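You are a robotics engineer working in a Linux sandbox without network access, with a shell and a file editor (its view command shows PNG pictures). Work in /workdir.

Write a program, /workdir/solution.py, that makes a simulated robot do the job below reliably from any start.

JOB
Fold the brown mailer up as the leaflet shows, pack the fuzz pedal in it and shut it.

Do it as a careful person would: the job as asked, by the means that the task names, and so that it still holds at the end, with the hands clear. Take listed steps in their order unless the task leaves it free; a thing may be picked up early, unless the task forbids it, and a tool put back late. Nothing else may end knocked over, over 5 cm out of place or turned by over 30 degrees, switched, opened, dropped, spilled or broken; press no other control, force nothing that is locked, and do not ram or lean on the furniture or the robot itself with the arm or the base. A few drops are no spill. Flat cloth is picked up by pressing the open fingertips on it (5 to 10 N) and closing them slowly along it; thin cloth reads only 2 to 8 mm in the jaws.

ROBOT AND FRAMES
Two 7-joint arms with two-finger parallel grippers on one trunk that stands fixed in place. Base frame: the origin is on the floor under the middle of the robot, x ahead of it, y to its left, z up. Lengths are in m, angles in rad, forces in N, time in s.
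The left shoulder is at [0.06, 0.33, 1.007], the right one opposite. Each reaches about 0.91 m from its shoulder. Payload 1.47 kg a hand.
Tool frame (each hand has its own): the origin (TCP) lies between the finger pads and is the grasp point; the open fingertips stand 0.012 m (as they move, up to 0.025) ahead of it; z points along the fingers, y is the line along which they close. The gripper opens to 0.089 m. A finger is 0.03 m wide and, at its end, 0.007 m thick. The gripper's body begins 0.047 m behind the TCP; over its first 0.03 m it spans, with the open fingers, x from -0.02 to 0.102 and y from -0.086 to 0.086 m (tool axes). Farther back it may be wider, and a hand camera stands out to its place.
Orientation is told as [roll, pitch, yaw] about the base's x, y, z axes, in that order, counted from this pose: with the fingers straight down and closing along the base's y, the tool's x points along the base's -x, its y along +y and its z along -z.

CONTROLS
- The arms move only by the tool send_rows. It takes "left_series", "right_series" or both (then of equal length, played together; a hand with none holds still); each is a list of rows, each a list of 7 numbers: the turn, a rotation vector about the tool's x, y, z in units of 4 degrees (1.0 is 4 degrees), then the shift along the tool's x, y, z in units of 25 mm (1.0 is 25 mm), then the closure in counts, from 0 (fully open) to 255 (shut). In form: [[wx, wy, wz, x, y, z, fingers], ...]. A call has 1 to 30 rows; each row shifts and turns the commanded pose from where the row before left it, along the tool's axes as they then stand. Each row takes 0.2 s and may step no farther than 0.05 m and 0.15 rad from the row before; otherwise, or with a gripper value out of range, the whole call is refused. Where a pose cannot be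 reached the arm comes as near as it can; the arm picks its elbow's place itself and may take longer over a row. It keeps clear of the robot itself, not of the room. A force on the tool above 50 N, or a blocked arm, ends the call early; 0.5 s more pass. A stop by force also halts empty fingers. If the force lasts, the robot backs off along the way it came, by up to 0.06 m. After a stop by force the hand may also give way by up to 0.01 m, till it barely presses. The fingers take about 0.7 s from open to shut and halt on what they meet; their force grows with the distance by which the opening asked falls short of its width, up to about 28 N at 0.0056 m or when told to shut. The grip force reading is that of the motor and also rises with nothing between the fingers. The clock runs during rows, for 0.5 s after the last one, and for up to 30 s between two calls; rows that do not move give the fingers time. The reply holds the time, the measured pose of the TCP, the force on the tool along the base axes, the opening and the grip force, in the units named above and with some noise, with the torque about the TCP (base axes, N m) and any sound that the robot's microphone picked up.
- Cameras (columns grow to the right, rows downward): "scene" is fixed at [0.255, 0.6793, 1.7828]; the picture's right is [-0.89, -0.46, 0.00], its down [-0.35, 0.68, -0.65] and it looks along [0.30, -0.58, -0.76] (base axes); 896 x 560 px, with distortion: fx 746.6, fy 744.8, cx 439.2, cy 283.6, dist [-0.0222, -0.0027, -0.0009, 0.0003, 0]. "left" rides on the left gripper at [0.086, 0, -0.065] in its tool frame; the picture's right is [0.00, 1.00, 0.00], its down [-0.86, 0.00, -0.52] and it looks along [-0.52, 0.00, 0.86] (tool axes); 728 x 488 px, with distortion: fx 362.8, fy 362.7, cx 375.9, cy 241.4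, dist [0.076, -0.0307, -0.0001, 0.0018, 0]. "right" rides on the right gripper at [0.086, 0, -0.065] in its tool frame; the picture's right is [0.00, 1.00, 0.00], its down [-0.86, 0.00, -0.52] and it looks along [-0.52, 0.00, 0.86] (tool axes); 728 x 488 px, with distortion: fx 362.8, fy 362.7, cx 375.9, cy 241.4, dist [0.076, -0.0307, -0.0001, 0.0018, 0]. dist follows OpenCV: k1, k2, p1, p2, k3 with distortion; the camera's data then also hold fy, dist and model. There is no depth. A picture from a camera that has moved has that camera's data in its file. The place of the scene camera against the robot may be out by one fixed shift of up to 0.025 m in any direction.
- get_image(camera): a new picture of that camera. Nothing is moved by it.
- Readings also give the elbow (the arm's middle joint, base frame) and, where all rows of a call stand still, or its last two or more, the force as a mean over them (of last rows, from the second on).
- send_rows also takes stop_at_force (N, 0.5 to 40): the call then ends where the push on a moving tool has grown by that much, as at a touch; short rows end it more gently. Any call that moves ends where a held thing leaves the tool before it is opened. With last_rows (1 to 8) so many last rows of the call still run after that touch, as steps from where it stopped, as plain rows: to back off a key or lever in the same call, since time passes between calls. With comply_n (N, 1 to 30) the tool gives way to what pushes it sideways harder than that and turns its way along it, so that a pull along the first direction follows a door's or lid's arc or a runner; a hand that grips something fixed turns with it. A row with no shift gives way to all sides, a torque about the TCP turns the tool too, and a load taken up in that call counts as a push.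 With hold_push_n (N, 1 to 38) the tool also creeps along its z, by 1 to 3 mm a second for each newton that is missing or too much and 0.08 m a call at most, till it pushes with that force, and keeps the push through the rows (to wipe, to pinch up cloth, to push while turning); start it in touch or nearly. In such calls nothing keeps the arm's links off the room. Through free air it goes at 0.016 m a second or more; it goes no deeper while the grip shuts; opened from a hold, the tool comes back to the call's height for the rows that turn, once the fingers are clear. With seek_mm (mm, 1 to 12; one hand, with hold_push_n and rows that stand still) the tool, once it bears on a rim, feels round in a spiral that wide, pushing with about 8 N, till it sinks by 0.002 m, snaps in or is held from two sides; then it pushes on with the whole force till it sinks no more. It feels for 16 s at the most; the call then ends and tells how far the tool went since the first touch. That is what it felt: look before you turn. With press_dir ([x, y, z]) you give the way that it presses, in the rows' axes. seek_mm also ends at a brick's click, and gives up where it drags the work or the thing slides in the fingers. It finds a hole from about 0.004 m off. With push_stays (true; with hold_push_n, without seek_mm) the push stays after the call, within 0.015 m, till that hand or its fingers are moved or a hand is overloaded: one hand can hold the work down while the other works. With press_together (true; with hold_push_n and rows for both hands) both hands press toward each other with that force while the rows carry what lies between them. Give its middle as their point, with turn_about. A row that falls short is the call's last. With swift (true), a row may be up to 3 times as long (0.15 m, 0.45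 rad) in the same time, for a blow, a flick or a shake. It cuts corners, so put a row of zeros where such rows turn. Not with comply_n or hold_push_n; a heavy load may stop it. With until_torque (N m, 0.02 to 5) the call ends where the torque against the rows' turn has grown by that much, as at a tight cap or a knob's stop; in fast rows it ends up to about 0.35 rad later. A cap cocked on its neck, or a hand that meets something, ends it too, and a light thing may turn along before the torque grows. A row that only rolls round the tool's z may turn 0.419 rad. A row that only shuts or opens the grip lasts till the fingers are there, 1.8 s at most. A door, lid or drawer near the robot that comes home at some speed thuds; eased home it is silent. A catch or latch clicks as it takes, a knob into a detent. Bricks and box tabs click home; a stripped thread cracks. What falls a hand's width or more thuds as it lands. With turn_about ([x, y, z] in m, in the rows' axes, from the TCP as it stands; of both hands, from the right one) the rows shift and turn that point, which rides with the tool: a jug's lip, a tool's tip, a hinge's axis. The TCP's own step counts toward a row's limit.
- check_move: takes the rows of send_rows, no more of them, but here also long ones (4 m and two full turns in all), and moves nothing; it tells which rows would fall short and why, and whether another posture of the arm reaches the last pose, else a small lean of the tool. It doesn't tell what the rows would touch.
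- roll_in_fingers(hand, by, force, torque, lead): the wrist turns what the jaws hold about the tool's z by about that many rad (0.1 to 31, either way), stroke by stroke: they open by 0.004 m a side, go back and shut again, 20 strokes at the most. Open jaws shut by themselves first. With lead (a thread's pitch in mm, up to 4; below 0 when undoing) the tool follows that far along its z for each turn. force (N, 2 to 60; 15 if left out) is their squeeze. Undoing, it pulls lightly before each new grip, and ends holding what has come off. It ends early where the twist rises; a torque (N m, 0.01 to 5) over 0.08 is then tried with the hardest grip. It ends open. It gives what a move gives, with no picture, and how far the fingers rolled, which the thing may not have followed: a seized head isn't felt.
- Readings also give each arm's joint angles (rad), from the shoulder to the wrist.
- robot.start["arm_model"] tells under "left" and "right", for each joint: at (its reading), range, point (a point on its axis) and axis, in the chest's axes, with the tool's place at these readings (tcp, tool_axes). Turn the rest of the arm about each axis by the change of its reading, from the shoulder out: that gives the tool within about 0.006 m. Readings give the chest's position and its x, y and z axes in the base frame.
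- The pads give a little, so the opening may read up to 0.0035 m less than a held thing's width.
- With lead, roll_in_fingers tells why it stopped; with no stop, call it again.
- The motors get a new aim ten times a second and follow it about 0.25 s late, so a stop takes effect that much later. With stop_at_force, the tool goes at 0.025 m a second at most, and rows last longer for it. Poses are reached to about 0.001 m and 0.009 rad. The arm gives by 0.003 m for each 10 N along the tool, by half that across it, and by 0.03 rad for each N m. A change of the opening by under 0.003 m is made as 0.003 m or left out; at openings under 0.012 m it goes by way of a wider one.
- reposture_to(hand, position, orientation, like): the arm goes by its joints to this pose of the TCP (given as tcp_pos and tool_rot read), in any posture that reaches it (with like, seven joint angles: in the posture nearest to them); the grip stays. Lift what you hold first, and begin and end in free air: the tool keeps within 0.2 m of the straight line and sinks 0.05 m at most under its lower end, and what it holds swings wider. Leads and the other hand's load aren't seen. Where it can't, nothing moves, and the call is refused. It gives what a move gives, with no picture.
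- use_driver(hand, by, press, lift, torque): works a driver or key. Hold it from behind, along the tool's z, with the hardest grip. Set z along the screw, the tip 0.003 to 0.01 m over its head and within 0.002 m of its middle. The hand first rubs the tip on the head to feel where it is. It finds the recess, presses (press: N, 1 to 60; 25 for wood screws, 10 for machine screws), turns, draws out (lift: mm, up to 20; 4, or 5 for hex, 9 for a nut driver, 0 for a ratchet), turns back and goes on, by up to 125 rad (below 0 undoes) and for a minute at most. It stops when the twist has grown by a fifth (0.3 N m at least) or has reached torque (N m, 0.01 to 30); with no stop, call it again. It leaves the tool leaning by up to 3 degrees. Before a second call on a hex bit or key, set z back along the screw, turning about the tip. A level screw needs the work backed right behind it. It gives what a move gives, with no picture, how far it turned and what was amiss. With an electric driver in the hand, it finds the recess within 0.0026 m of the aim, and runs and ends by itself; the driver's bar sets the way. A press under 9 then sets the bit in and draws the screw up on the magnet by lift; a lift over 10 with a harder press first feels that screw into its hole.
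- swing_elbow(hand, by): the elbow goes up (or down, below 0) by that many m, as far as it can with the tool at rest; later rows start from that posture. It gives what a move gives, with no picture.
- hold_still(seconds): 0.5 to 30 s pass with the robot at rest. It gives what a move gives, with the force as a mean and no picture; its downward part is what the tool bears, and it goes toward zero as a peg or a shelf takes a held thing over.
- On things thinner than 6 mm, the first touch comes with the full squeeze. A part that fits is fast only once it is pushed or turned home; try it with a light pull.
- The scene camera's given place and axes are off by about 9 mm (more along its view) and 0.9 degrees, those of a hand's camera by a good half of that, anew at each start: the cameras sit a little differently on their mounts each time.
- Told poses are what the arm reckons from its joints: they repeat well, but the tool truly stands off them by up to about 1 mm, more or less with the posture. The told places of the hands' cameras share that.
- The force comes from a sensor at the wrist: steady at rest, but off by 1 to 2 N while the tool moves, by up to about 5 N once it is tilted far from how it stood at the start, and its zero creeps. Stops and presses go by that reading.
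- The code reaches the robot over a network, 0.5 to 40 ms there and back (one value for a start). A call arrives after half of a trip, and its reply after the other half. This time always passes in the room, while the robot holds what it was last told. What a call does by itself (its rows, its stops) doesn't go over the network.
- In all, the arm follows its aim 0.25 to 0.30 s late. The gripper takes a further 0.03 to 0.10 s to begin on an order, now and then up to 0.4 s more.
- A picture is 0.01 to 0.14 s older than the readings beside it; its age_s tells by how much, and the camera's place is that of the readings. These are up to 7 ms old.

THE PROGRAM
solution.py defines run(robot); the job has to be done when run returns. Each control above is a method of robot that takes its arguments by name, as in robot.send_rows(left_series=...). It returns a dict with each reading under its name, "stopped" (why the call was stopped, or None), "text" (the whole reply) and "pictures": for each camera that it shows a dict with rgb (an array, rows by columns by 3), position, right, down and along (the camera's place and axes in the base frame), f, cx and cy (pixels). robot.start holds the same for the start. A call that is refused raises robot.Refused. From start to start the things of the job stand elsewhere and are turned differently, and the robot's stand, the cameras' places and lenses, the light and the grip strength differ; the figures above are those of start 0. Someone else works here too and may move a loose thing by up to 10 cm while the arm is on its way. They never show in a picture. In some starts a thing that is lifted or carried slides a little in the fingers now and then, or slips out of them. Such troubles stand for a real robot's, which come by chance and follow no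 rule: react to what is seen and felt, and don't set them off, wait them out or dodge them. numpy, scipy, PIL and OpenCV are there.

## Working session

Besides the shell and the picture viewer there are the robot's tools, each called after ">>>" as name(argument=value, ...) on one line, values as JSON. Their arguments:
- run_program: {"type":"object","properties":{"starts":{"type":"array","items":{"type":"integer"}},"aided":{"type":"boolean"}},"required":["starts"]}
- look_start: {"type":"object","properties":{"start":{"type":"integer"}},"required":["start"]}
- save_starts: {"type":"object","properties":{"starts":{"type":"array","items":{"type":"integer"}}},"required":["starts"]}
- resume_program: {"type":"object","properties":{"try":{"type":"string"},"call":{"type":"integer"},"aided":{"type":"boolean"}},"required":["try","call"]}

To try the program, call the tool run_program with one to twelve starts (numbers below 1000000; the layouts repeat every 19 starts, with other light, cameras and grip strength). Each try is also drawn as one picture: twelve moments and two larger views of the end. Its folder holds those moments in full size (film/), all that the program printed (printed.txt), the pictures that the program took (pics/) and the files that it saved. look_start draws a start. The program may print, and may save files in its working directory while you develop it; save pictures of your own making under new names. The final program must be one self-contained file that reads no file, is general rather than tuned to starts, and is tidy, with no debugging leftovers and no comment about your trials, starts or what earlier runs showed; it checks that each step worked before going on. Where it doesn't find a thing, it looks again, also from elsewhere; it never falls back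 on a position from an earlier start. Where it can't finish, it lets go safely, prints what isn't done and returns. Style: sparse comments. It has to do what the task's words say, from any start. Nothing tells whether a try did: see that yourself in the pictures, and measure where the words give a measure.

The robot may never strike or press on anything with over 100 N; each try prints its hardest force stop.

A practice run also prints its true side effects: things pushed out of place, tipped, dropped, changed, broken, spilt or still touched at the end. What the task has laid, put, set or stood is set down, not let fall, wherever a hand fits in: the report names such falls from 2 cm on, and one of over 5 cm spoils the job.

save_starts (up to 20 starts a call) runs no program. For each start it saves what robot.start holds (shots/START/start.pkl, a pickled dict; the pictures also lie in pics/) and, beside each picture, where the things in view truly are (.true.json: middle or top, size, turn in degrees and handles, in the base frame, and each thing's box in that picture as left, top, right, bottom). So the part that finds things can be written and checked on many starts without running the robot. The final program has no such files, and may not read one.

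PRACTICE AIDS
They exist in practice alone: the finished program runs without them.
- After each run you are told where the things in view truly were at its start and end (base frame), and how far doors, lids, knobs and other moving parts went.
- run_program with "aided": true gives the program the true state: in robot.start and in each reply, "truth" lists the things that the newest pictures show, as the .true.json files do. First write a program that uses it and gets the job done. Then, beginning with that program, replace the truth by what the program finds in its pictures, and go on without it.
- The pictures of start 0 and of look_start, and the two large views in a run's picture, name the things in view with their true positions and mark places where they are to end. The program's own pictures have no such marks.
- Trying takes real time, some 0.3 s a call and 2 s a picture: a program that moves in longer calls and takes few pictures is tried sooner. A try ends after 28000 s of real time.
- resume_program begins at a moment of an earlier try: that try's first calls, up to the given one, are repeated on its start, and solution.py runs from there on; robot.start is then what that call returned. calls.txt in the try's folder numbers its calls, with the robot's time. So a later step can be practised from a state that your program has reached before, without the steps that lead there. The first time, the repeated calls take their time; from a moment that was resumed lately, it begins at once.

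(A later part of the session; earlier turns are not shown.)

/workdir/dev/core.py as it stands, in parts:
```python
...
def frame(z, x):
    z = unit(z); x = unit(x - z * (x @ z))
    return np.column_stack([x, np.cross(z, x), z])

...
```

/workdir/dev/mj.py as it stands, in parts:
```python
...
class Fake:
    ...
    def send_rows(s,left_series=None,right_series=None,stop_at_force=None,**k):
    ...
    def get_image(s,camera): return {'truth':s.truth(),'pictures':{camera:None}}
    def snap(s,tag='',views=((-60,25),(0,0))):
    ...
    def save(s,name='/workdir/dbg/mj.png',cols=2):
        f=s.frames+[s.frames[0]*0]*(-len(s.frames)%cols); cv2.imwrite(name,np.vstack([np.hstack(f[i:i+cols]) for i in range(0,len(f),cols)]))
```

```bash
cd /workdir; mkdir -p src; cat > src/a_base.py <<'E'
import cv2
import numpy as np
from scipy.optimize import least_squares
from scipy.spatial.transform import Rotation

X, Y, Z = np.eye(3)
DOWN = np.diag([-1.0, 1.0, -1.0])
LEFT, RIGHT = -1, 1
HAND = {LEFT: 'left', RIGHT: 'right'}
OPEN = 88.9


class Trouble(Exception):
    pass


def vec(*a):
    return np.array(a, float)


def norm(v):
    return float(np.linalg.norm(v))


def unit(v):
    return np.asarray(v, float) / norm(v)


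def sin(a):
    return np.sin(np.radians(a))


def cos(a):
    return np.cos(np.radians(a))


def wrap(a):
    return (a + 180) % 360 - 180


def spin(v):
    a = norm(v) + 1e-12
    K = np.array([[0, -v[2], v[1]], [v[2], 0, -v[0]], [-v[1], v[0], 0]]) / a
    return np.eye(3) + np.sin(a) * K + (1 - np.cos(a)) * K @ K


def turn(axis, a):
    return spin(np.asarray(axis, float) * np.radians(a))


def rotvec(R):
    return Rotation.from_matrix(R).as_rotvec()


def axes(z, x):
    z = unit(z)
    x = unit(x - z * (x @ z))
    return np.column_stack([x, np.cross(z, x), z])


def lean(du, dv, camera):
    """Tool axes for a hand that leans by du, dv degrees from upright, its camera on the given side."""
    return axes(-vec(sin(du) / cos(du), sin(dv) / cos(dv), 1), camera)


def upright(R):
    k = np.cross(R[:, 2], -Z)
    return spin(k / (norm(k) + 1e-12) * np.arccos(np.clip(-R[2, 2], -1, 1))) @ R


def ahead(width):
    """How far the fingertips stand ahead of the TCP at this opening, in mm."""
    return np.sqrt(55.0 ** 2 - (width / 2 - 9.0) ** 2) - 29.74


def backed(pose, mm):
    return pose[0] - pose[1][:, 2] * mm / 1000, pose[1], pose[2]


def raised(pose, mm):
    return pose[0] + Z * mm / 1000, pose[1], pose[2]


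class Frame:
    """A frame in the base frame. Places in it are in mm."""

    def __init__(self, origin, R):
        self.origin, self.R = np.asarray(origin, float), R

    @property
    def yaw(self):
        return float(np.degrees(np.arctan2(self.R[1, 0], self.R[0, 0])))

    def at(self, p):
        return self.origin + np.asarray(p, float) @ self.R.T / 1000

    def local(self, p):
        return (np.asarray(p, float) - self.origin) @ self.R * 1000

    def moved(self, shift, R=np.eye(3), about=(0, 0, 0)):
        return Frame(self.at(np.add(shift, about) - R @ about), self.R @ R)

    def tool(self, tip, R, width=0):
        R = self.R @ R
        return self.at(tip) - R[:, 2] * ahead(width) / 1000, R, width


class Arm:
    def __init__(self, model, chest):
        self.at, self.range = np.array(model['at']), np.array(model['range'])
        self.point = np.array(model['point']) + chest
        self.axis = np.array([unit(a) for a in model['axis']])
        self.tcp = np.array(model['tcp']) + chest
        self.R = Rotation.from_matrix(np.array(model['tool_axes']).T).as_matrix()

    def forward(self, q):
        R, t, points, dirs = np.eye(3), np.zeros(3), [], []
        for axis, point, angle in zip(self.axis, self.point, q - self.at):
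            points.append(R @ point + t)
            dirs.append(R @ axis)
            step = spin(axis * angle)
            t, R = t + R @ (point - step @ point), R @ step
        return R @ self.tcp + t, R @ self.R, np.array(points), np.array(dirs)

    def follow(self, q, pose):
        """Joint angles near q for the pose. The last joint may pass its limits."""
        q = np.array(q, float)
        for _ in range(10):
            p, R, points, dirs = self.forward(q)
            error = np.r_[pose[0] - p, 0.3 * rotvec(pose[1] @ R.T)]
            if np.abs(error).max() < 1e-4:
                break
            J = np.vstack([np.cross(dirs, p - points).T, 0.3 * dirs.T])
            step = J.T @ np.linalg.solve(J @ J.T + 1e-4 * np.eye(6), error)
            q += step * min(1, 0.3 / np.abs(step).max())
            q[:6] = np.clip(q[:6], self.range[:6, 0], self.range[:6, 1])
        return q


class Bot:
    """Moves the hands through poses (TCP, tool axes, opening in mm)."""

    def __init__(self, robot):
        self.robot, self.state = robot, robot.start
        chest = np.array(self.state['chest position'])
        self.arm = {s: Arm(self.state['arm_model'][h], chest) for s, h in HAND.items()}
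        self.aim = {s: self.pose(s) for s in HAND}

    def read(self, side, name):
        return np.array(self.state[f'{HAND[side]}_{name}'])

    def width(self, side):
        return 1000 * float(self.read(side, 'grip_width'))

    def force(self, side):
        return self.read(side, 'contact_force')

    def pose(self, side):
        R = Rotation.from_euler('xyz', self.read(side, 'tool_rot')).as_matrix() @ DOWN
        return self.read(side, 'tcp_pos'), R, self.width(side)

    def path(self, side, way, speed=0.2, rate=0.65):
        path = [self.aim[side]]
        for p, R, width in way:
            p0, R0, width0 = path[-1]
            rv = rotvec(R0.T @ R)
            n = int(max(norm(p - p0) / speed, norm(rv) / rate) / 0.2 - 1e-6) + 1
            path += [(p0 + (p - p0) * t, R0 @ spin(rv * t), width0 + (width - width0) * t)
                     for t in np.arange(1, n + 1) / n]
        return path[1:]

    def rows(self, side, path):
        rows = []
        for (p0, R0, _), (p, R, width) in zip([self.aim[side]] + path, path):
            rows.append(np.r_[np.degrees(rotvec(R0.T @ R)) / 4, (p - p0) @ R0 / 0.025,
                              np.clip(255 * (1 - width / OPEN), 0, 255)].tolist())
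        return {HAND[side] + '_series': rows}

    def move(self, side, *way, speed=0.2, rate=0.65, rest=0, touch=None):
        """Returns whether a touch, if one was asked for, ended the move."""
        path = self.path(side, way, speed, rate)
        path += path[-1:] * rest
        for i in range(0, len(path), 30):
            part = path[i:i + 30]
            options = {'stop_at_force': touch} if touch else {}
            self.state = self.robot.send_rows(**self.rows(side, part), **options)
            stopped, short = self.state['stopped'], 'short by' in self.state['text']
            self.aim[side] = part[-1]
            if stopped or short:
                self.aim[side] = (*self.pose(side)[:2], part[-1][2])
                if touch and not short:
                    return True
                raise Trouble(f'the {HAND[side]} hand was stopped: {stopped or "out of reach"}')
        return False

    def grip(self, side, width):
        p, R, now = self.aim[side]
        self.move(side, (p, R, width), rest=2 + int(abs(width - now) / 25))

    def round_way(self, side, goal):
        """Waypoints to the goal, turning the way that the wrist allows."""
        p0, R0, _ = self.aim[side]
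        p, R, width = goal
        quat = Rotation.from_matrix(R @ R0.T).as_quat()
        twist = wrap(np.degrees(2 * np.arctan2(quat[2], quat[3])))
        ways = []
        for a in (twist, twist - np.copysign(360, twist)):
            n = int(abs(a) / 25) + 2
            tilt = rotvec(R0.T @ turn(Z, -a) @ R)
            way = [(p0 + (p - p0) * t, turn(Z, a * t) @ R0 @ spin(tilt * t), width) for t in np.arange(1, n + 1) / n]
            q = self.read(side, 'joint angles')
            for pose in way:
                q = self.arm[side].follow(q, pose)
            ways.append((abs(q[6]), way))
        return min(ways, key=lambda w: w[0])[1]
E
cat > src/d_job.py <<'E'


FINGER = np.array([(x, s * np.interp(d, [0, 2, 9, 12], [4.5, 6, 6, 12]), -d)
                   for d in range(46) for x in (-15, 15) for s in (-1, 1)])


def behind(hinge, out, up, length, angle, R, lap):
    """Place of the shut fingertips where they bear on the back of a flap that stands at this angle."""
    along, back = out * cos(angle) + up * sin(angle), out * sin(angle) - up * cos(angle)
    z, finger = R[:, 2], FINGER @ R.T
    if z @ back > 0:
        away = unit(np.cross(np.cross(along, back), z))
        away *= np.sign(away @ (back + along))
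        return hinge + length * along + lap * z + 1.5 * back - away * (finger[FINGER[:, 2] == -round(lap)] @ away).min()
    over = finger @ along <= lap
    return hinge + (length - lap) * along + back * (1.5 - (finger[over] @ back).min())


class Job:
    def __init__(self, robot):
        self.bot = Bot(robot)
        self.eyes = Eyes(self.bot)
        self.box, self.fold = None, {}

    def see(self, *sides):
        self.box, self.fold = self.eyes.mailer(self, sides)

    # Moves that the steps share

    def parked(self, side, R, width=0):
        return self.box.at((200 * side, 10, 195)), upright(R), width

    def reach(self, side, pose, back=50, via=()):
        self.bot.move(side, *self.bot.round_way(side, self.parked(side, pose[1], pose[2])), *via, backed(pose, back))
        if back:
            self.bot.move(side, pose, speed=0.08)

    def withdraw(self, side, back=50, via=()):
        pose = backed(self.bot.aim[side], back)
        self.bot.move(side, pose, speed=0.1)
        self.bot.move(side, *via, self.parked(side, pose[1], pose[2]))

    def press(self, side, u, v, R, z=3, deep=10, width=0):
        z -= (FINGER @ R.T)[:, 2].min()
        self.bot.move(side, self.box.tool((u, v, z + 12), R, width), speed=0.1)
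        self.bot.move(side, self.box.tool((u, v, z - deep), R, width), speed=0.04, rest=2)

    def hold_down(self, side, u, v, R):
        self.reach(side, self.box.tool((u, v, 60), R), back=0)
        self.press(side, u, v, R)

    def let_up(self, side):
        self.bot.move(side, raised(self.bot.aim[side], 25), speed=0.06)
        self.withdraw(side, 70)

    def wall_pose(self, side, angle, width=0, box=None, height=28):
        tip = vec(30 * side, -44 - height * cos(angle), 1.5 + height * sin(angle))
        return (box or self.box).tool(tip, turn(X, 90 - angle) @ lean(25 * side, 0, side * X), width)

    def pinch(self, side, width=34, height=28):
        self.reach(side, self.wall_pose(side, self.fold['front'], width, height=height), back=70)
        self.bot.move(side, self.wall_pose(side, self.fold['front'], height=height), speed=0.02, rest=4)
        if not 0.8 < self.bot.width(side) < 5:
            raise Trouble('the front wall is not in the fingers')

    def unpinch(self, side, width=24):
        self.bot.grip(side, width)
        self.withdraw(side, 70)

    def sweep(self, side, hinge, out, inward, R, end, radius):
        """Pushes a small flap round its hinge with the fingertips, and lets it spring back."""
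        def pose(a):
            along, back = out * cos(a) + inward * sin(a), out * sin(a) - inward * cos(a)
            return self.box.tool(hinge + radius * along + back * (1.5 - (FINGER[:48] @ R.T @ back).min()), R)
        self.reach(side, pose(-25))
        self.bot.move(side, *map(pose, range(-20, end + 1, 5)), speed=0.06, rest=2)
        self.bot.move(side, *map(pose, range(end, 69, -10)), speed=0.1)
        self.withdraw(side, 60)

    # The steps

    def square_up(self):
        goal = self.eyes.work_place()
        for _ in range(12):
            shift, angle = self.box.local(goal.origin) * (1, 1, 0), wrap(goal.yaw - self.box.yaw)
            miss = goal.local(self.box.origin)
            if abs(miss[0]) < 15 and abs(miss[1]) < 4 and abs(angle) < 3:
                return
            part = min(1, 130 / (norm(shift) + 1), 50 / (abs(angle) + 0.1))
            shift, angle = shift * part, angle * part
            spot = vec(0, 25, 0) - 0.3 * shift * (1, 0.8, 0)
            spot[1] = max(spot[1], 10)
            shift = shift + turn(Z, angle) @ spot - spot
            side = LEFT if self.box.at(spot)[1] > 0.02 else RIGHT
            table = Frame(self.box.at(spot), turn(Z, -90))
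            end = table.local(self.box.at(spot + shift / 0.62))
            def pose(t, z):
                return table.tool(end * t + z * Z, turn(Z, angle / 0.45 * (t - 0.5)) @ lean(0, 0, Y), 80)
            self.bot.move(side, *self.bot.round_way(side, pose(0, 150)), pose(0, 15))
            self.bot.move(side, pose(0, -1.5), speed=0.04, rest=1)
            self.bot.move(side, *[pose(t, -1.5) for t in np.linspace(0.2, 1, 5)], speed=0.06, rate=0.5, rest=1)
            self.bot.move(side, pose(1, 15), speed=0.04)
            self.bot.move(side, pose(1, 200))
            self.see(side)
            self.bot.move(side, self.eyes.aside(side))
        raise Trouble("the blank could not be slid to the table's edge")

    def crease_back(self):
        """The front is lifted from the table's edge while the back wall is held down, so the lid ends raised."""
        self.hold_down(LEFT, -30, 78, lean(-35, 18, Y))
        box, R = self.box, lean(0, -30, X)
        def pose(a):
            return box.tool(behind(vec(0, 44, 1.5), -Y, Z, 143.5, a, R, 18), R)
        self.reach(RIGHT, box.tool((0, -135, 30), R), back=0, via=[box.tool((20, -70, 130), lean(0, -10, X))])
        self.bot.move(RIGHT, box.tool((0, -130, -22), R), pose(-3), speed=0.1)
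        self.bot.move(RIGHT, *map(pose, range(0, 91, 5)), speed=0.1, rest=2)
        self.bot.move(RIGHT, *map(pose, range(85, 29, -5)), speed=0.15)
        R = lean(20, 0, X)
        self.bot.move(RIGHT, box.tool((0, -115, 90), lean(0, -20, X)), box.tool((20, -100, 150), lean(10, -5, X)),
                      box.tool((70, -10, 150), R))
        self.let_up(LEFT)
        self.bot.move(RIGHT, box.tool((45, 18, 60), R))
        self.press(RIGHT, 45, 18, R, deep=4)

    def fold_front(self):
        self.hold_down(LEFT, -45, 20, lean(-40, 0, -Y))
        self.let_up(RIGHT)
        self.see(RIGHT)
        box = self.box
        def pose(a):
            R = lean(np.interp(a, [80, 110], [0, 10]), np.interp(a, [80, 110], [-30, -25]), X)
            return box.tool(behind(vec(15, -44, 1.5), -Y, Z, 55.5, a, R, 14), R)
        R = lean(0, -30, X)
        self.reach(RIGHT, box.tool((15, -128, 30), R), back=0, via=[box.tool((35, -70, 130), lean(0, -10, X))])
        self.bot.move(RIGHT, box.tool((15, -123, -22), R), pose(-8), speed=0.1)
        self.bot.move(RIGHT, *map(pose, range(-5, 151, 5)), speed=0.06, rest=2)
        self.bot.move(RIGHT, *map(pose, range(145, 59, -10)), speed=0.1)
        self.withdraw(RIGHT, 20, via=[box.tool((40, -80, 130), lean(10, -10, X))])

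    def fold_back(self):
        R = lean(-40, 0, -Y)
        self.bot.move(LEFT, self.box.tool((-45, 20, 20), R), speed=0.06)
        self.bot.move(LEFT, self.box.tool((-120, -5, 50), R), speed=0.1)
        self.press(LEFT, -120, -5, R)
        self.see(RIGHT)
        box, R, start = self.box, lean(25, 0, X), round(self.fold['back'])
        def pose(a):
            return box.tool(behind(vec(0, 44, 1.5), Y, Z, 186, a, R, 22), R)
        first = pose(start - 6)
        clear = first[0] + 0.015 * box.R[:, 1], *first[1:]
        self.reach(RIGHT, first, back=0, via=[backed(clear, 70), clear])
        self.bot.move(RIGHT, *map(pose, range(start, 146, 5)), pose(148), speed=0.1, rest=2)
        self.bot.move(RIGHT, *map(pose, range(140, 59, -10)), speed=0.15)
        self.withdraw(RIGHT, 60)

    def bring_in(self):
        self.see(RIGHT)
        self.pinch(RIGHT)
        self.let_up(LEFT)
        goal = self.eyes.work_place()
        self.box = goal.moved((0, max(20, 1000 * (0.44 - goal.origin[0])), 0))
        self.bot.move(RIGHT, self.wall_pose(RIGHT, self.fold['front']), speed=0.06)

    def fold_ears(self, side):
        for end, wall in ((-1, 'front'), (1, 'back')):
            hinge = vec(72 * side, end * (44 + 12 * cos(self.fold[wall])), 12)
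            self.sweep(side, hinge, side * X, -end * Y, lean(40 * side, 0, -Y), 150, 26)

    def swap(self, side, **how):
        """The hand on this side takes over the front wall."""
        self.unpinch(-side)
        self.see(side)
        self.pinch(side, **how)

    def roll(self, side, far):
        box, wall = self.box, self.fold['front']
        tilt = np.degrees(np.arcsin(50 / (far + 194)))
        lifted = box.moved((0, 0, 2), turn(Y, -side * tilt), (-side * far, 0, 0))
        def pose(a):
            R = lean(side * np.interp(a, [40, 90], [35, 20]), 0, -Y)
            return box.tool(behind(vec(75.5 * side, 0, 1.5), side * X, Z, 119, a, R, np.interp(a, [20, 60], [28, 20])), R)
        def jaws(u, z, width):
            return box.tool(((u + width / 2) * side, -3, z), lean(0, -12, -Y), width)
        self.reach(side, box.tool((228 * side, 0, 14), lean(35 * side, 0, -Y)))
        self.bot.move(-side, self.wall_pose(-side, wall, box=lifted), speed=0.05, rest=2)
        self.bot.move(side, pose(20), speed=0.08)
        self.bot.move(-side, self.wall_pose(-side, wall), speed=0.04, rest=1)
        self.bot.move(side, *map(pose, range(25, 61, 5)), speed=0.08)
        self.bot.move(-side, self.wall_pose(-side, 90), speed=0.03, rate=0.3)
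        self.fold['front'] = 90
        self.bot.move(side, *map(pose, range(65, 96, 5)), speed=0.08, rest=1)
        self.bot.move(side, box.tool((62 * side, -3, 100), lean(15 * side, -12, -Y)), jaws(45, 88, 0), speed=0.05)
        self.bot.move(side, *[jaws(45, 88, w) for w in range(5, 51, 5)], rest=2)
        self.bot.move(side, jaws(38, 72, 50), jaws(38, 57, 50), jaws(40, 45, 50), jaws(42, 35, 48), speed=0.03, rest=1)
        self.bot.move(side, jaws(48, 25, 38), jaws(56, 22, 26), jaws(62, 22, 16), jaws(72.5, 22, 0), speed=0.012, rest=4)
        width = self.bot.width(side)
        self.bot.move(side, jaws(60, 22, 25), rest=4)
        self.withdraw(side, 80)
        if not 7 < width < 11.5:
            raise Trouble(f'the {HAND[side]} wall is not rolled over')

    def square_back(self, side):
        box, R = self.box, lean(25 * side, 0, side * X)
        def pose(a):
            return box.tool(behind(vec(25 * side, 44, 1.5), Y, Z, 186, a, R, 22), R)
        self.reach(side, pose(58), via=[box.tool((150 * side, 150, 215), R)])
        self.bot.move(side, *map(pose, range(60, 101, 5)), speed=0.06, rest=2)
        self.bot.move(side, *map(pose, range(95, 69, -5)), speed=0.1)
        self.withdraw(side, 50)

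    def open_lid(self, side):
        box, R = self.box, lean(20 * side, -15, -Y)
        def pose(a):
            return box.tool(behind(vec(25 * side, 44, 57), -Y, Z, 131, 90 + a, R, 20), R)
        self.reach(side, pose(-30), back=30)
        self.bot.move(side, *map(pose, range(-25, 71, 5)), speed=0.06, rest=2)
        self.bot.move(side, *map(pose, range(60, 9, -10)), speed=0.1)
        self.withdraw(side, 40)

    def make_tray(self):
        self.crease_back()
        self.fold_front()
        self.fold_back()
        self.bring_in()
        self.fold_ears(LEFT)
        self.swap(LEFT)
        self.fold_ears(RIGHT)
        self.roll(RIGHT, 194)
        self.swap(RIGHT)
        self.roll(LEFT, 77)
        self.square_back(LEFT)
        self.open_lid(LEFT)
E
cat > src/x_aid.py <<'E'


NAMES = {'front wall': 'front', 'back wall': 'back', 'lid': 'lid', 'tuck flap': 'tuck'}
for n, k in (('left', 'l'), ('right', 'r')):
    NAMES.update({n + ' ' + a: k + b for a, b in (('lid wing', 'W'), ('front ear', 'F'), ('back ear', 'B'), ('outer wall', 'O'), ('wall top', 'T'), ('inner wall', 'I'))})
KNOWN = {}
def note_truth(r):
    t = r.get('truth') or []
    for x in (t['things'] if isinstance(t, dict) else t): KNOWN[x['name']] = x
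def true_state():
    m = KNOWN['brown mailer']
    return Frame((*m['centre'][:2], 0.73), turn(Z, m['yaw'])), {v: KNOWN.get('brown mailer ' + k, {'now': 0})['now'] for k, v in NAMES.items()}
class Eyes:
    EDGE, WY = 0.33, 0.02
    def __init__(s, bot): s.bot = bot
    def mailer(s, job, sides):
        for c in ('scene',): s.bot.robot.get_image(camera=c)
        return true_state()
    def work_place(s): return Frame((s.EDGE + 0.06, s.WY, 0.73), turn(Z, -90))
    def aside(s, side): return vec(0.42, -0.3 * side, 0.97), s.bot.aim[side][1], s.bot.aim[side][2]
E
cat > src/y_log.py <<'E'


import sys, pickle, json
class Spy:
    """dev only: logs calls, truth changes and joints"""
    def __init__(s, robot):
        s.r = robot; s.start = dict(robot.start); s.n = 0; s.last = {}; s.Refused = robot.Refused; s.fn = None; s.q = []; s.line = []; s.fmax = {}; s.q7 = {}
        if not s.start.get('arm_model'): s.start['arm_model'] = pickle.load(open('/workdir/shots/0/start.pkl', 'rb'))['arm_model']
        note_truth(s.start)
    def step(s):
        f = sys._getframe(2); names = []
        while f:
            if isinstance(f.f_locals.get('self'), Job): names.append(f.f_code.co_name)
            f = f.f_back
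        names = [n for n in names if n not in ('make_tray', 'work', 'attempt', 'shut', '<lambda>')]
        return names[-1] if names else '-'
    def flush(s):
        if s.fn: print(f'{s.n0}-{s.n} {s.fn}:', ' '.join(s.line), '| F', *[f'{h[0]}{v:.0f}' for h, v in s.fmax.items()], 'q7', *[f'{h[0]}{a:.1f}..{b:.1f}' for h, (a, b) in s.q7.items()])
        s.line = []; s.fmax = {}; s.q7 = {}; s.n0 = s.n + 1
    def __getattr__(s, name):
        def call(**k):
            fn = s.step()
            if fn != s.fn: s.flush(); s.fn = fn
            r = getattr(s.r, name)(**k); s.n += 1; note_truth(r)
            ch = []
            if 'brown mailer' in KNOWN:
                for key, v in true_state()[1].items():
                    if abs(v - s.last.get(key, 0)) > 6: ch.append(f'{key[0].upper() if len(key) > 2 else key}{v:.0f}'); s.last[key] = v
                m = KNOWN['brown mailer']; b = np.r_[np.array(m['centre']) * 1000, m['yaw']]
                if np.abs(b - s.last.get('b', 0)).max() > 1.6: ch.append('@%.0f,%.0f,%.0f/%.0f' % tuple(b)); s.last['b'] = b
            for h in HAND.values():
                if h + '_series' in k and name == 'send_rows':
                    s.fmax[h] = max(s.fmax.get(h, 0), norm(r[h + '_contact_force'])); q = r[h + '_joint angles'][6]
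                    a, b = s.q7.get(h, (q, q)); s.q7[h] = min(a, q), max(b, q)
                    s.q.append((s.n, h, list(r[h + '_tcp_pos']), list(r[h + '_tool_rot']), list(r[h + '_joint angles'])))
            keep = [l for l in r.get('text', '').split('\n') if l and not l.startswith(('left_', 'right_', 'chest', 'time_s', 'left joints allow', 'right joints allow'))]
            if keep and name == 'send_rows': ch.append('<' + ' | '.join(keep)[:170] + '>')
            if ch: s.line.append(f'[{s.n}]' + ','.join(ch))
            return r
        return call
    def done(s):
        s.flush(); json.dump(s.q, open('q.json', 'w'))
def trial(robot, body):
    spy = Spy(robot); job = Job(spy)
    try: body(job)
    except Trouble as e: spy.flush(); spy.fn = None; print('TROUBLE', e)
    spy.done()
E
cat > src/z1.py <<'E'
def body(j):
    j.see()
    for s in HAND: j.bot.move(s, j.eyes.aside(s))
    j.see(); j.square_up(); j.make_tray()
def run(robot): trial(robot, body)
E
cat > dev/t2.py <<'E'
import sys,time,os
os.chdir('/tmp')
M={}; exec(open('/workdir/dev/mj.py').read(),M)
G={}; exec(''.join(open(f'/workdir/src/{n}.py').read() for n in ('a_base','d_job','x_aid','y_log','z1')),G)
t=time.time(); r=M['Fake'](x=0.39,y=0.02); G['run'](r); print(time.time()-t); r.snap('end'); r.save()
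E
python dev/t2.py 2>&1 | tail -70
```

```text
1-1 see: [1]@390,20,732/-90 | F q7
   !! left Q7 3.0
2-3 -:  | F l0 r0 q7 l-3.0..-3.0 r-2.7..-2.7
4-4 see:  | F q7
   !! right Q7 3.9
   !! right Q7 4.1
   !! right Q7 4.0
   !! right Q7 3.7
   !! right Q7 3.4
5-20 crease_back: [10]@390,23,732/-90 [12]B82,L7,@432,24,782/-90 [13]B39,@398,24,760/-91 [15]L-0 [19]@386,24,732/-91 | F l19 r9 q7 l-0.4..0.2 r0.1..4.1
   !! left Q7 3.1
   !! left Q7 3.9
   !! left Q7 4.1
   !! left Q7 4.1
   !! right Q7 3.8
   !! right Q7 4.1
   !! right Q7 4.0
   !! right Q7 3.7
   !! right Q7 3.7
   !! right Q7 3.7
   !! right Q7 3.3
21-35 fold_front: [31]F131,@392,23,732/-87 [32]F140 [33]F70 | F l19 r5 q7 l-4.1..-3.1 r1.5..4.1
   !! left Q7 4.1
   !! left Q7 4.1
   !! left Q7 4.2
   !! left Q7 4.2
   !! table~left tip 2.3
36-45 fold_back: [42]B138,L10,@379,22,732/-93 [43]B67,L-0,@372,21,732/-96 | F l19 r1 q7 l-4.2..-4.0 r1.6..2.0
   !! right FOLDED cm 3.1
   !! right FOLDED cm 2.6
   !! left Q7 4.2
   !! left Q7 4.1
   !! left Q7 3.7
46-53 bring_in: [52]@370,21,734/-96 [53]@438,20,735/-90 | F r0 l0 q7 r2.3..2.4 l-4.1..-2.8
   !! left Q7 4.0
   !! left Q7 4.2
   !! left Q7 4.2
   !! left Q7 4.1
   !! left Q7 4.1
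   !! left Q7 4.1
   !! left Q7 3.7
   !! left Q7 3.9
   !! left Q7 3.9
   !! left Q7 4.0
   !! left Q7 4.0
   !! left Q7 4.0
   !! left Q7 4.0
   !! left Q7 3.7
54-67 fold_ears: [55]F63,@436,19,737/-90 [56]lF50,@436,-14,738/-91 [57]lF57,@437,-21,739/-91 [58]lF30 [59]@435,-19,738/-90 [61]@434,-16,742/-89 [62]@434,-14,744/-89 [63]@432,-44,746/-80 [64]@432,-54,745/-81 [65]@435,-41,748/-82 [66]@434,-42,746/-88 [67]@434,-42,745/-88 | F l18 q7 l-4.2..-2.9
   !! right Q7 3.4
   !! right Q7 5.0, right REACH mm 7.4
68-75 swap: [68]F70,@435,-43,732/-88 | F r0 l0 q7 r2.3..4.9 l0.0..1.1
   !! right REACH mm 3.0, right Q7 4.8
   !! right back ear~right LINK 12.7, right lid wing~right BODY 2.6
   !! right lid wing~right BODY 3.2, right back ear~right LINK 7.2
   !! right lid wing~right BODY 1.6, right back ear~right LINK 5.5
76-90 fold_ears: [77]@432,-43,735/-88 [79]rF60,@430,-14,738/-87 [80]@430,-7,738/-87 [81]rF34,@429,-6,740/-87 [82]F62,@428,-8,739/-88 [83]@428,-10,741/-89 [84]@428,-11,742/-89 [86]B74,@420,-13,749/-100 [87]rB6,@419,-5,748/-98 [88]F68,B67,rB-0,@424,-16,753/-97 [89]@426,-14,751/-91 [90]@426,-13,747/-90 | F r19 q7 r-1.3..0.9
91-105 roll: [93]F62,@426,-13,769/-90 [95]@426,-17,745/-89 [96]@427,-19,745/-90 [97]F77,@433,-17,742/-88 [99]@433,-19,742/-88 [101]@433,-21,742/-88 [102]rF90,@431,-42,742/-89 [103]rF67,@433,-38,741/-88 [104]rF46 | F r5 l0 q7 r-1.0..0.5 l0.0..1.4
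TROUBLE the right wall is not rolled over
22.68058180809021
```

```bash
cd /workdir; cat > mk.sh <<'E'
#!/bin/bash
cd /workdir/src; for n in "$@"; do cat $n.py; done > ../solution.py; python -m py_compile ../solution.py && wc -l ../solution.py
E
chmod +x mk.sh; ./mk.sh a_base d_job x_aid y_log z1
```

```text
519 ../solution.py
```

>>> run_program(starts=[0], aided=true)

```text
start 0: the program ran to its end; ended at 32 s after 16 calls; force stops 0; side effects: pedal mailer is still touched; picture: runs/031_start0/film.png
truly, at the start (base frame, m): brown mailer middle [0.492, -0.023, 0.732], turned -104.0 degrees; fuzz pedal middle [0.633, -0.2, 0.745], turned -163.0 degrees; brown mailer inside top [0.496, -0.024, 0.733], turned -104.0 degrees; brown mailer left front ear middle [0.447, 0.083, 0.732], turned to -0.0 degrees (shut 90.0, open 0.0); brown mailer left outer wall middle [0.518, 0.077, 0.732], turned to -0.0 degrees (shut 90.0, open 0.0); brown mailer left wall top middle [0.525, 0.107, 0.732], turned to -0.0 degrees (shut 90.0, open 0.0); brown mailer left inner wall middle [0.533, 0.136, 0.732], turned to 0.0 degrees (shut 90.0, open 0.0); brown mailer front wall middle [0.423, -0.005, 0.732], turned to -0.0 degrees (shut 90.0, open 0.0); brown mailer left back ear middle [0.583, 0.048, 0.732], turned to 0.0 degrees (shut 90.0, open 0.0); black piano key middle [0.447, 0.286, 0.744], turned -88.0 degrees; brown mailer back wall middle [0.562, -0.041, 0.732], turned to -0.1 degrees (shut 90.0, open 0.0); brown mailer right inner wall middle [0.452, -0.182, 0.732], turned to 0.0 degrees (shut 90.0, open 0.0); brown mailer right wall top middle [0.459, -0.153, 0.732], turned to -0.0 degrees (shut 90.0, open 0.0); brown mailer right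 front ear middle [0.402, -0.094, 0.732], turned to -0.0 degrees (shut 90.0, open 0.0); brown mailer left lid wing middle [0.65, 0.024, 0.732], turned to -0.0 degrees (shut 90.0, open 0.0); brown mailer right outer wall middle [0.467, -0.123, 0.732], turned to -0.0 degrees (shut 90.0, open 0.0)
truly, at the end (base frame, m): brown mailer middle [0.389, 0.019, 0.731], turned -90.0 degrees; fuzz pedal middle [0.633, -0.2, 0.745], turned -163.0 degrees; brown mailer inside top [0.393, 0.019, 0.733], turned -90.0 degrees; brown mailer back wall middle [0.46, 0.018, 0.732], turned to 0.0 degrees (shut 90.0, open 0.0); brown mailer front wall middle [0.317, 0.019, 0.732], turned to 0.2 degrees (shut 90.0, open 0.0); brown mailer left back ear middle [0.459, 0.109, 0.732], turned to 0.1 degrees (shut 90.0, open 0.0); brown mailer right back ear middle [0.458, -0.073, 0.732], turned to 0.5 degrees (shut 90.0, open 0.0); brown mailer left outer wall middle [0.389, 0.122, 0.732], turned to 0.6 degrees (shut 90.0, open 0.0); brown mailer right outer wall middle [0.388, -0.085, 0.732], turned to 0.1 degrees (shut 90.0, open 0.0); brown mailer lid middle [0.53, 0.018, 0.732], turned to -0.0 degrees (shut 90.0, open 0.0); brown mailer left front ear middle [0.319, 0.11, 0.732], turned to 0.4 degrees (shut 90.0, open 0.0); brown mailer right front ear middle [0.318, -0.072, 0.732], turned to 0.5 degrees (shut 90.0, open 0.0); brown mailer left wall top middle [0.389, 0.153, 0.732], turned to -0.0 degrees (shut 90.0, open 0.0); brown mailer right wall top middle [0.388, -0.116, 0.732], turned to 0.0 degrees (shut 90.0, open 0.0); brown mailer left lid wing middle [0.53, 0.102, 0.732], turned to 0.3 degrees (shut 90.0, open 0.0); brown mailer right lid wing middle [0.529, -0.066, 0.732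], turned to 0.0 degrees (shut 90.0, open 0.0)
truly, parts that move: brown mailer left front ear turns from 90 (shut) to 0 (open) degrees: -0 at the start, -0 to 0.4 on the way, 0.4 at the end; brown mailer left outer wall turns from 90 (shut) to 0 (open) degrees: -0 at the start, -0 to 0.6 on the way, 0.6 at the end; brown mailer left wall top turns from 90 (shut) to 0 (open) degrees: -0 at the start, -0 to -0 on the way, -0 at the end; brown mailer left inner wall turns from 90 (shut) to 0 (open) degrees: 0 at the start, 0 to 0 on the way, 0 at the end; brown mailer front wall turns from 90 (shut) to 0 (open) degrees: -0 at the start, -0 to 0.2 on the way, 0.2 at the end; brown mailer left back ear turns from 90 (shut) to 0 (open) degrees: 0 at the start, 0 to 0.1 on the way, 0.1 at the end; brown mailer back wall turns from 90 (shut) to 0 (open) degrees: -0.1 at the start, -0.1 to 0 on the way, 0 at the end; brown mailer right inner wall turns from 90 (shut) to 0 (open) degrees: 0 at the start, 0 to 0 on the way, 0 at the end
1-1 see: [1]@492,-23,732/-104 | F q7
2-3 -:  | F l0 r0 q7 l-3.0..-3.0 r-2.7..-2.7
4-4 see:  | F q7
5-16 square_up: [8]@377,23,731/-93 [9]@375,22,732/-93 [16]@389,19,731/-90,<stopped in row 4 (left hand): the held thing left the tool; the commanded pose is now the measured one> | F r9 l11 q7 r0.2..0.5 l0.8..0.9
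TROUBLE the left hand was stopped: stopped in row 4 (left hand): the held thing left the tool; the commanded pose is now the measured one
```

```bash
cd /workdir; python - <<'E'
s=open('src/a_base.py').read()
old=s[s.index("    def move(self"):s.index("    def grip(self")]
new='''    def move(self, side, *way, speed=0.2, rate=0.65, rest=0, touch=None, carrying=False):
        """Returns whether a touch, if one was asked for, ended the move."""
        path = self.path(side, way, speed, rate)
        path += path[-1:] * rest
        while path:
            part, options = path[:30], {'stop_at_force': touch} if touch else {}
            self.state = self.robot.send_rows(**self.rows(side, part), **options)
            stopped = self.state['stopped'] or ('out of reach' if 'short by' in self.state['text'] else '')
            if not stopped:
                self.aim[side], path = part[-1], path[30:]
                continue
            row = re.search(r'in row (\\d+)', stopped)
            done = int(row[1]) if row else len(part)
            self.aim[side] = (*self.pose(side)[:2], part[done - 1][2])
            if 'left the tool' in stopped and not carrying:
                path = self.path(side, path[done:] or part[-1:], 0.24, 0.74)
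            elif touch and 'as much as was asked' in stopped:
                return True
            else:
                raise Trouble(f'the {HAND[side]} hand was stopped: {stopped}')
        return False

'''
s=s.replace(old,new).replace("import cv2\n","import re\n\nimport cv2\n")
open('src/a_base.py','w').write(s)
s=open('src/d_job.py').read()
s=s.replace("lean(0, 0, Y), 80)","lean(0, 0, Y), OPEN)").replace("shift / 0.62","shift / 0.7")
open('src/d_job.py','w').write(s)
E
./mk.sh a_base d_job x_aid y_log z1
```

```text
526 ../solution.py
```

>>> run_program(starts=[0], aided=true)

```text
start 0: the program ran to its end; ended at 162 s after 76 calls; force stops 1, the hardest at 50 N; side effects: pedal mailer front is still touched; pedal mailer left back ear is still touched; picture: runs/032_start0/film.png
truly, at the start (base frame, m): brown mailer middle [0.492, -0.023, 0.732], turned -104.0 degrees; fuzz pedal middle [0.633, -0.2, 0.745], turned -163.0 degrees; brown mailer inside top [0.496, -0.024, 0.733], turned -104.0 degrees; brown mailer left front ear middle [0.447, 0.083, 0.732], turned to -0.0 degrees (shut 90.0, open 0.0); brown mailer left outer wall middle [0.518, 0.077, 0.732], turned to -0.0 degrees (shut 90.0, open 0.0); brown mailer left wall top middle [0.525, 0.107, 0.732], turned to -0.0 degrees (shut 90.0, open 0.0); brown mailer left inner wall middle [0.533, 0.136, 0.732], turned to 0.0 degrees (shut 90.0, open 0.0); brown mailer front wall middle [0.423, -0.005, 0.732], turned to -0.0 degrees (shut 90.0, open 0.0); brown mailer left back ear middle [0.583, 0.048, 0.732], turned to 0.0 degrees (shut 90.0, open 0.0); black piano key middle [0.447, 0.286, 0.744], turned -88.0 degrees; brown mailer back wall middle [0.562,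 -0.041, 0.732], turned to -0.1 degrees (shut 90.0, open 0.0); brown mailer right inner wall middle [0.452, -0.182, 0.732], turned to 0.0 degrees (shut 90.0, open 0.0); brown mailer right wall top middle [0.459, -0.153, 0.732], turned to -0.0 degrees (shut 90.0, open 0.0); brown mailer right front ear middle [0.402, -0.094, 0.732], turned to -0.0 degrees (shut 90.0, open 0.0); brown mailer left lid wing middle [0.65, 0.024, 0.732], turned to -0.0 degrees (shut 90.0, open 0.0); brown mailer right outer wall middle [0.467, -0.123, 0.732], turned to -0.0 degrees (shut 90.0, open 0.0)
truly, at the end (base frame, m): brown mailer middle [0.419, 0.014, 0.731], turned -86.0 degrees; fuzz pedal middle [0.633, -0.2, 0.745], turned -163.0 degrees; brown mailer inside top [0.423, 0.015, 0.733], turned -86.0 degrees; brown mailer front wall middle [0.369, 0.011, 0.758], turned to 75.9 degrees (shut 90.0, open 0.0); brown mailer left back ear middle [0.475, 0.109, 0.75], turned to 0.6 degrees (shut 90.0, open 0.0); brown mailer left lid wing middle [0.525, 0.106, 0.801], turned to 0.7 degrees (shut 90.0, open 0.0); brown mailer right front ear middle [0.375, -0.08, 0.756], turned to -2.0 degrees (shut 90.0, open 0.0); brown mailer right outer wall middle [0.426, -0.089, 0.732], turned to 0.1 degrees (shut 90.0, open 0.0); brown mailer left wall top middle [0.411, 0.148, 0.732], turned to 0.1 degrees (shut 90.0, open 0.0); brown mailer left outer wall middle [0.413, 0.118, 0.732], turned to 0.3 degrees (shut 90.0, open 0.0); brown mailer left inner wall middle [0.409, 0.178, 0.732], turned to 0.1 degrees (shut 90.0, open 0.0); brown mailer left front ear middle [0.382, 0.088, 0.761], turned to 78.8 degrees (shut 90.0, open 0.0); brown mailer right wall top middle [0.428, -0.12, 0.732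], turned to 0.0 degrees (shut 90.0, open 0.0); brown mailer back wall middle [0.483, 0.019, 0.751], turned to 45.3 degrees (shut 90.0, open 0.0); brown mailer lid middle [0.531, 0.022, 0.802], turned to 1.4 degrees (shut 90.0, open 0.0); brown mailer right back ear middle [0.488, -0.073, 0.75], turned to -1.2 degrees (shut 90.0, open 0.0)
truly, parts that move: brown mailer left front ear turns from 90 (shut) to 0 (open) degrees: -0 at the start, -15.7 to 150.9 on the way, 78.8 at the end; brown mailer left outer wall turns from 90 (shut) to 0 (open) degrees: -0 at the start, -0.1 to 0.3 on the way, 0.3 at the end; brown mailer left wall top turns from 90 (shut) to 0 (open) degrees: -0 at the start, -0 to 0.2 on the way, 0.1 at the end; brown mailer left inner wall turns from 90 (shut) to 0 (open) degrees: 0 at the start, 0 to 0.1 on the way, 0.1 at the end; brown mailer front wall turns from 90 (shut) to 0 (open) degrees: -0 at the start, -0 to 142.3 on the way, 75.9 at the end; brown mailer left back ear turns from 90 (shut) to 0 (open) degrees: 0 at the start, -3.2 to 0.6 on the way, 0.6 at the end; brown mailer back wall turns from 90 (shut) to 0 (open) degrees: -0.1 at the start, -0.1 to 137.2 on the way, 45.3 at the end; brown mailer right inner wall turns from 90 (shut) to 0 (open) degrees: 0 at the start, 0 to 0 on the way, 0 at the end
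1-1 see: [1]@492,-23,732/-104 | F q7
2-3 -:  | F l0 r0 q7 l-3.0..-3.0 r-2.7..-2.7
4-4 see:  | F q7
5-19 square_up: [8]@397,20,731/-93 [9]@395,20,732/-93 [16]@392,21,732/-91 | F r11 q7 r0.2..0.7
20-33 crease_back: [25]B82,@437,18,780/-91 [26]B37,@404,19,759/-91 [32]@393,19,734/-91 [33]@393,19,731/-91 | F l20 r7 q7 l-0.3..0.1 r1.7..2.6
34-48 fold_front: [44]F135,@396,18,731/-90 [45]F142,lF-16,rF-16 [46]F74,lF-2,rF-2 | F l29 r9 q7 l-3.1..-2.9 r1.7..2.8
49-58 fold_back: [55]B137,L15 [56]B69,L2 | F l30 r1 q7 l-2.8..-2.7 r1.6..2.0
59-66 bring_in: [66]@441,19,732/-90 | F r1 l0 q7 r0.0..1.2 l-2.8..-2.4
67-76 fold_ears: [69]lF119 [70]lF151 [71]lF79 [75]B26,@437,14,731/-91 [76]B45,@419,14,731/-86,<stops so far: 1, the hardest at 50 N | stopped in row 22 (left hand): the force on the tool passed its limit at 50 N (the readings are from after the stop); the commanded> | F l22 q7 l-2.8..-2.5
TROUBLE the left hand was stopped: stopped in row 22 (left hand): the force on the tool passed its limit at 50 N (the readings are from after the stop); the commanded pose is now the measured one
```

View /workdir/runs/032_start0/film.png

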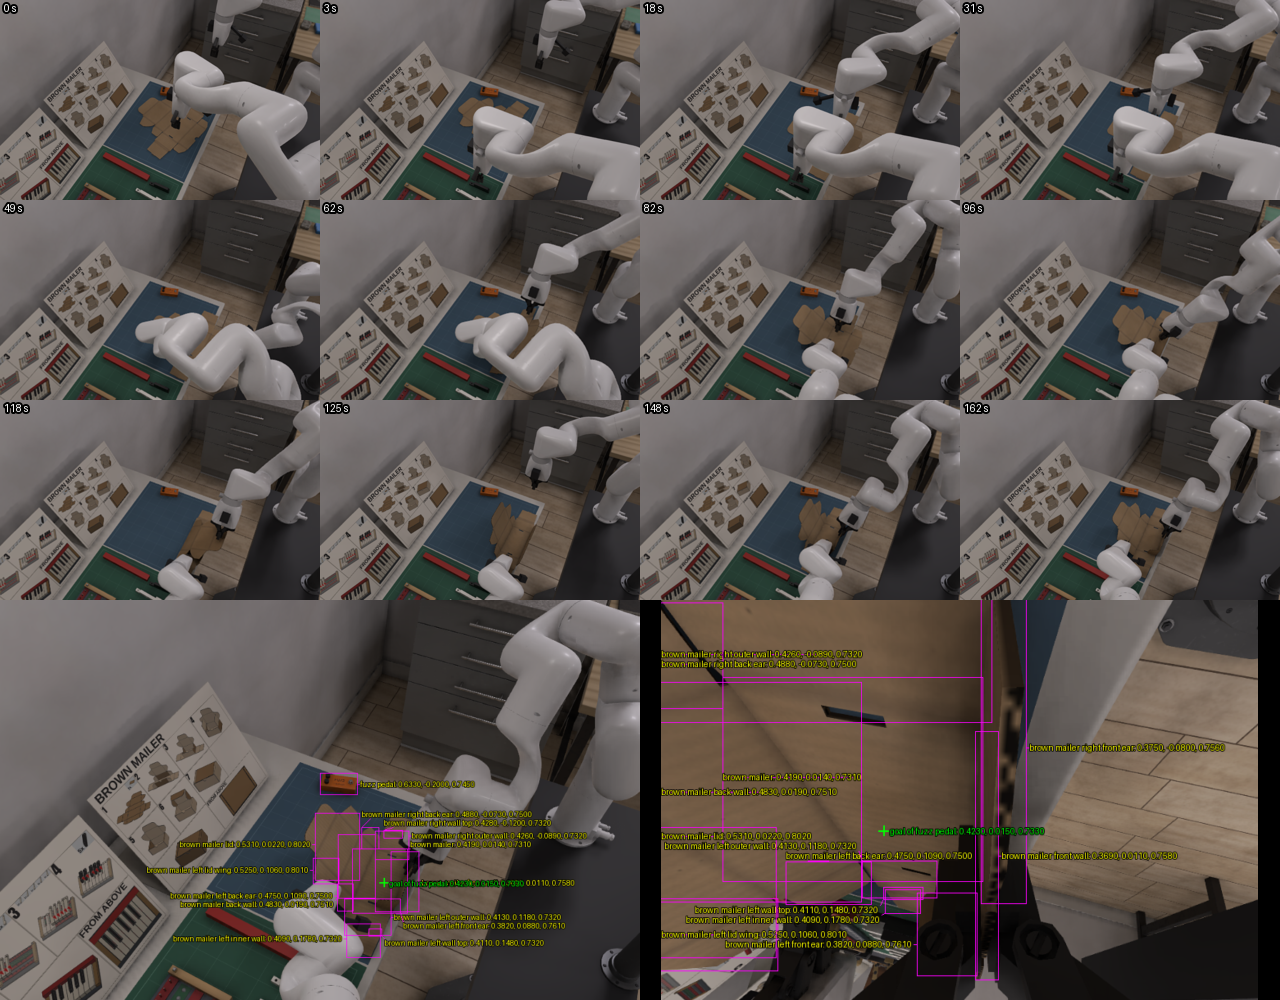

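```bash
cd /workdir; python - <<'E'
import json,numpy as np
q=json.load(open('runs/032_start0/q.json'))
for n,h,p,r,j in q:
    if n in (2,3,5,20,23,24,25,26,29,34,36,39,42,43,44,45,46,48,51,53,54,55,56,58,60,62,64,66,67,68,70,73,74,75,76): print(n,h[0],np.round(p,2).tolist(),np.round(np.degrees(r)).astype(int).tolist(),np.round(j,1).tolist())
E
```

```text
2 l [0.42, 0.3, 0.97] [0, 0, 0] [0.3, -0.4, -0.2, 2.4, -0.1, 1.1, -3.0]
3 r [0.42, -0.3, 0.97] [0, 0, 0] [1.0, -0.6, -0.8, 2.4, -0.4, 1.2, -2.7]
5 r [0.54, -0.04, 0.79] [0, 0, 165] [1.1, 0.6, -0.6, 1.8, 0.5, 0.8, 0.5]
20 l [0.48, 0.06, 0.81] [36, -12, 170] [-0.0, 0.4, 0.4, 2.1, 0.7, 0.9, -0.3]
23 r [0.25, 0.02, 0.78] [-30, 0, 89] [-0.4, -0.8, 1.9, 2.6, 0.8, 0.4, 2.5]
24 r [0.28, 0.02, 0.72] [-30, 0, 89] [-0.8, -0.7, 2.2, 2.6, 0.6, 0.1, 2.6]
25 r [0.42, 0.02, 0.88] [-30, 0, 89] [-0.8, -0.6, 1.7, 2.4, 0.3, 0.4, 2.3]
26 r [0.3, 0.02, 0.8] [-30, 0, 89] [-0.5, -0.7, 1.8, 2.6, 0.5, 0.3, 2.5]
29 l [0.5, 0.1, 0.83] [36, -12, 170] [-0.1, 0.4, 0.4, 2.0, 0.6, 1.0, -0.3]
34 l [0.41, 0.15, 0.87] [-20, 0, -1] [1.1, -0.2, -0.8, 2.6, 0.3, 0.6, -3.1]
36 l [0.41, 0.08, 0.77] [-40, 0, -1] [2.2, -0.8, -2.0, 2.6, -0.1, 0.1, -2.9]
39 r [0.41, -0.06, 0.85] [0, -20, 89] [-0.1, 0.0, 0.7, 2.5, 0.6, 0.5, 1.7]
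42 r [0.25, 0.01, 0.78] [-30, 0, 89] [-0.4, -0.6, 1.8, 2.7, 0.3, 0.2, 2.8]
43 r [0.28, 0.01, 0.73] [-30, 0, 89] [-0.8, -0.7, 2.2, 2.6, 0.4, 0.0, 2.7]
44 r [0.37, 0.0, 0.79] [-25, -8, 93] [-1.2, -0.4, 2.2, 2.6, 0.3, -0.1, 2.3]
45 r [0.37, 0.0, 0.78] [-25, -8, 93] [-1.3, -0.4, 2.3, 2.6, 0.3, -0.1, 2.3]
46 r [0.31, 0.01, 0.79] [-30, 0, 89] [-0.7, -0.6, 1.9, 2.6, 0.4, 0.2, 2.6]
48 r [0.4, -0.18, 0.93] [0, 0, 89] [-0.2, -0.3, 0.6, 2.4, 0.2, 1.0, 1.8]
51 l [0.39, 0.15, 0.77] [-40, 0, -1] [1.8, -0.9, -2.0, 2.7, -0.7, 0.3, -2.7]
54 r [0.62, 0.02, 0.82] [0, -25, 90] [-0.0, 0.8, 0.6, 1.6, 0.0, 0.7, 2.0]
55 r [0.31, 0.01, 0.85] [0, -25, 90] [-0.0, -0.2, 0.9, 2.6, 1.0, 0.5, 1.6]
56 r [0.55, 0.02, 0.89] [0, -25, 90] [-0.1, 0.5, 0.7, 1.9, 0.1, 0.7, 2.0]
58 r [0.41, -0.18, 0.93] [0, 0, 90] [-0.3, -0.3, 0.7, 2.4, 0.3, 1.0, 1.8]
60 r [0.32, -0.05, 0.84] [-17, -24, 97] [0.3, -0.2, 0.7, 2.8, 1.4, 0.2, 1.2]
62 r [0.34, -0.02, 0.78] [-17, -24, 97] [0.5, 0.2, 0.4, 2.4, 2.4, -0.0, 0.0]
64 l [0.39, 0.2, 0.82] [-40, 0, -1] [1.5, -1.0, -1.7, 2.7, -0.6, 0.6, -2.8]
66 r [0.38, -0.02, 0.78] [-17, -24, 97] [0.3, 0.3, 0.6, 2.4, 2.1, -0.1, 0.2]
67 l [0.36, 0.15, 0.8] [-40, 0, 0] [1.7, -0.9, -1.8, 2.8, -0.5, 0.3, -2.7]
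68 l [0.36, 0.12, 0.76] [-40, 0, 0] [2.0, -0.8, -2.0, 2.8, -0.6, 0.1, -2.7]
70 l [0.42, 0.09, 0.76] [-40, 0, 0] [2.2, -0.9, -2.1, 2.6, -0.6, 0.1, -2.6]
73 l [0.45, 0.22, 0.92] [0, 0, 0] [1.6, -0.5, -1.2, 2.3, -0.5, 1.1, -2.5]
74 l [0.52, 0.15, 0.8] [-40, 0, 0] [2.0, -1.0, -1.9, 2.3, -0.5, 0.5, -2.8]
75 l [0.53, 0.14, 0.77] [-39, -1, 2] [2.2, -1.1, -2.0, 2.2, -0.6, 0.4, -2.7]
76 l [0.5, 0.15, 0.78] [-40, -3, 3] [2.1, -1.0, -2.0, 2.4, -0.6, 0.3, -2.7]
```

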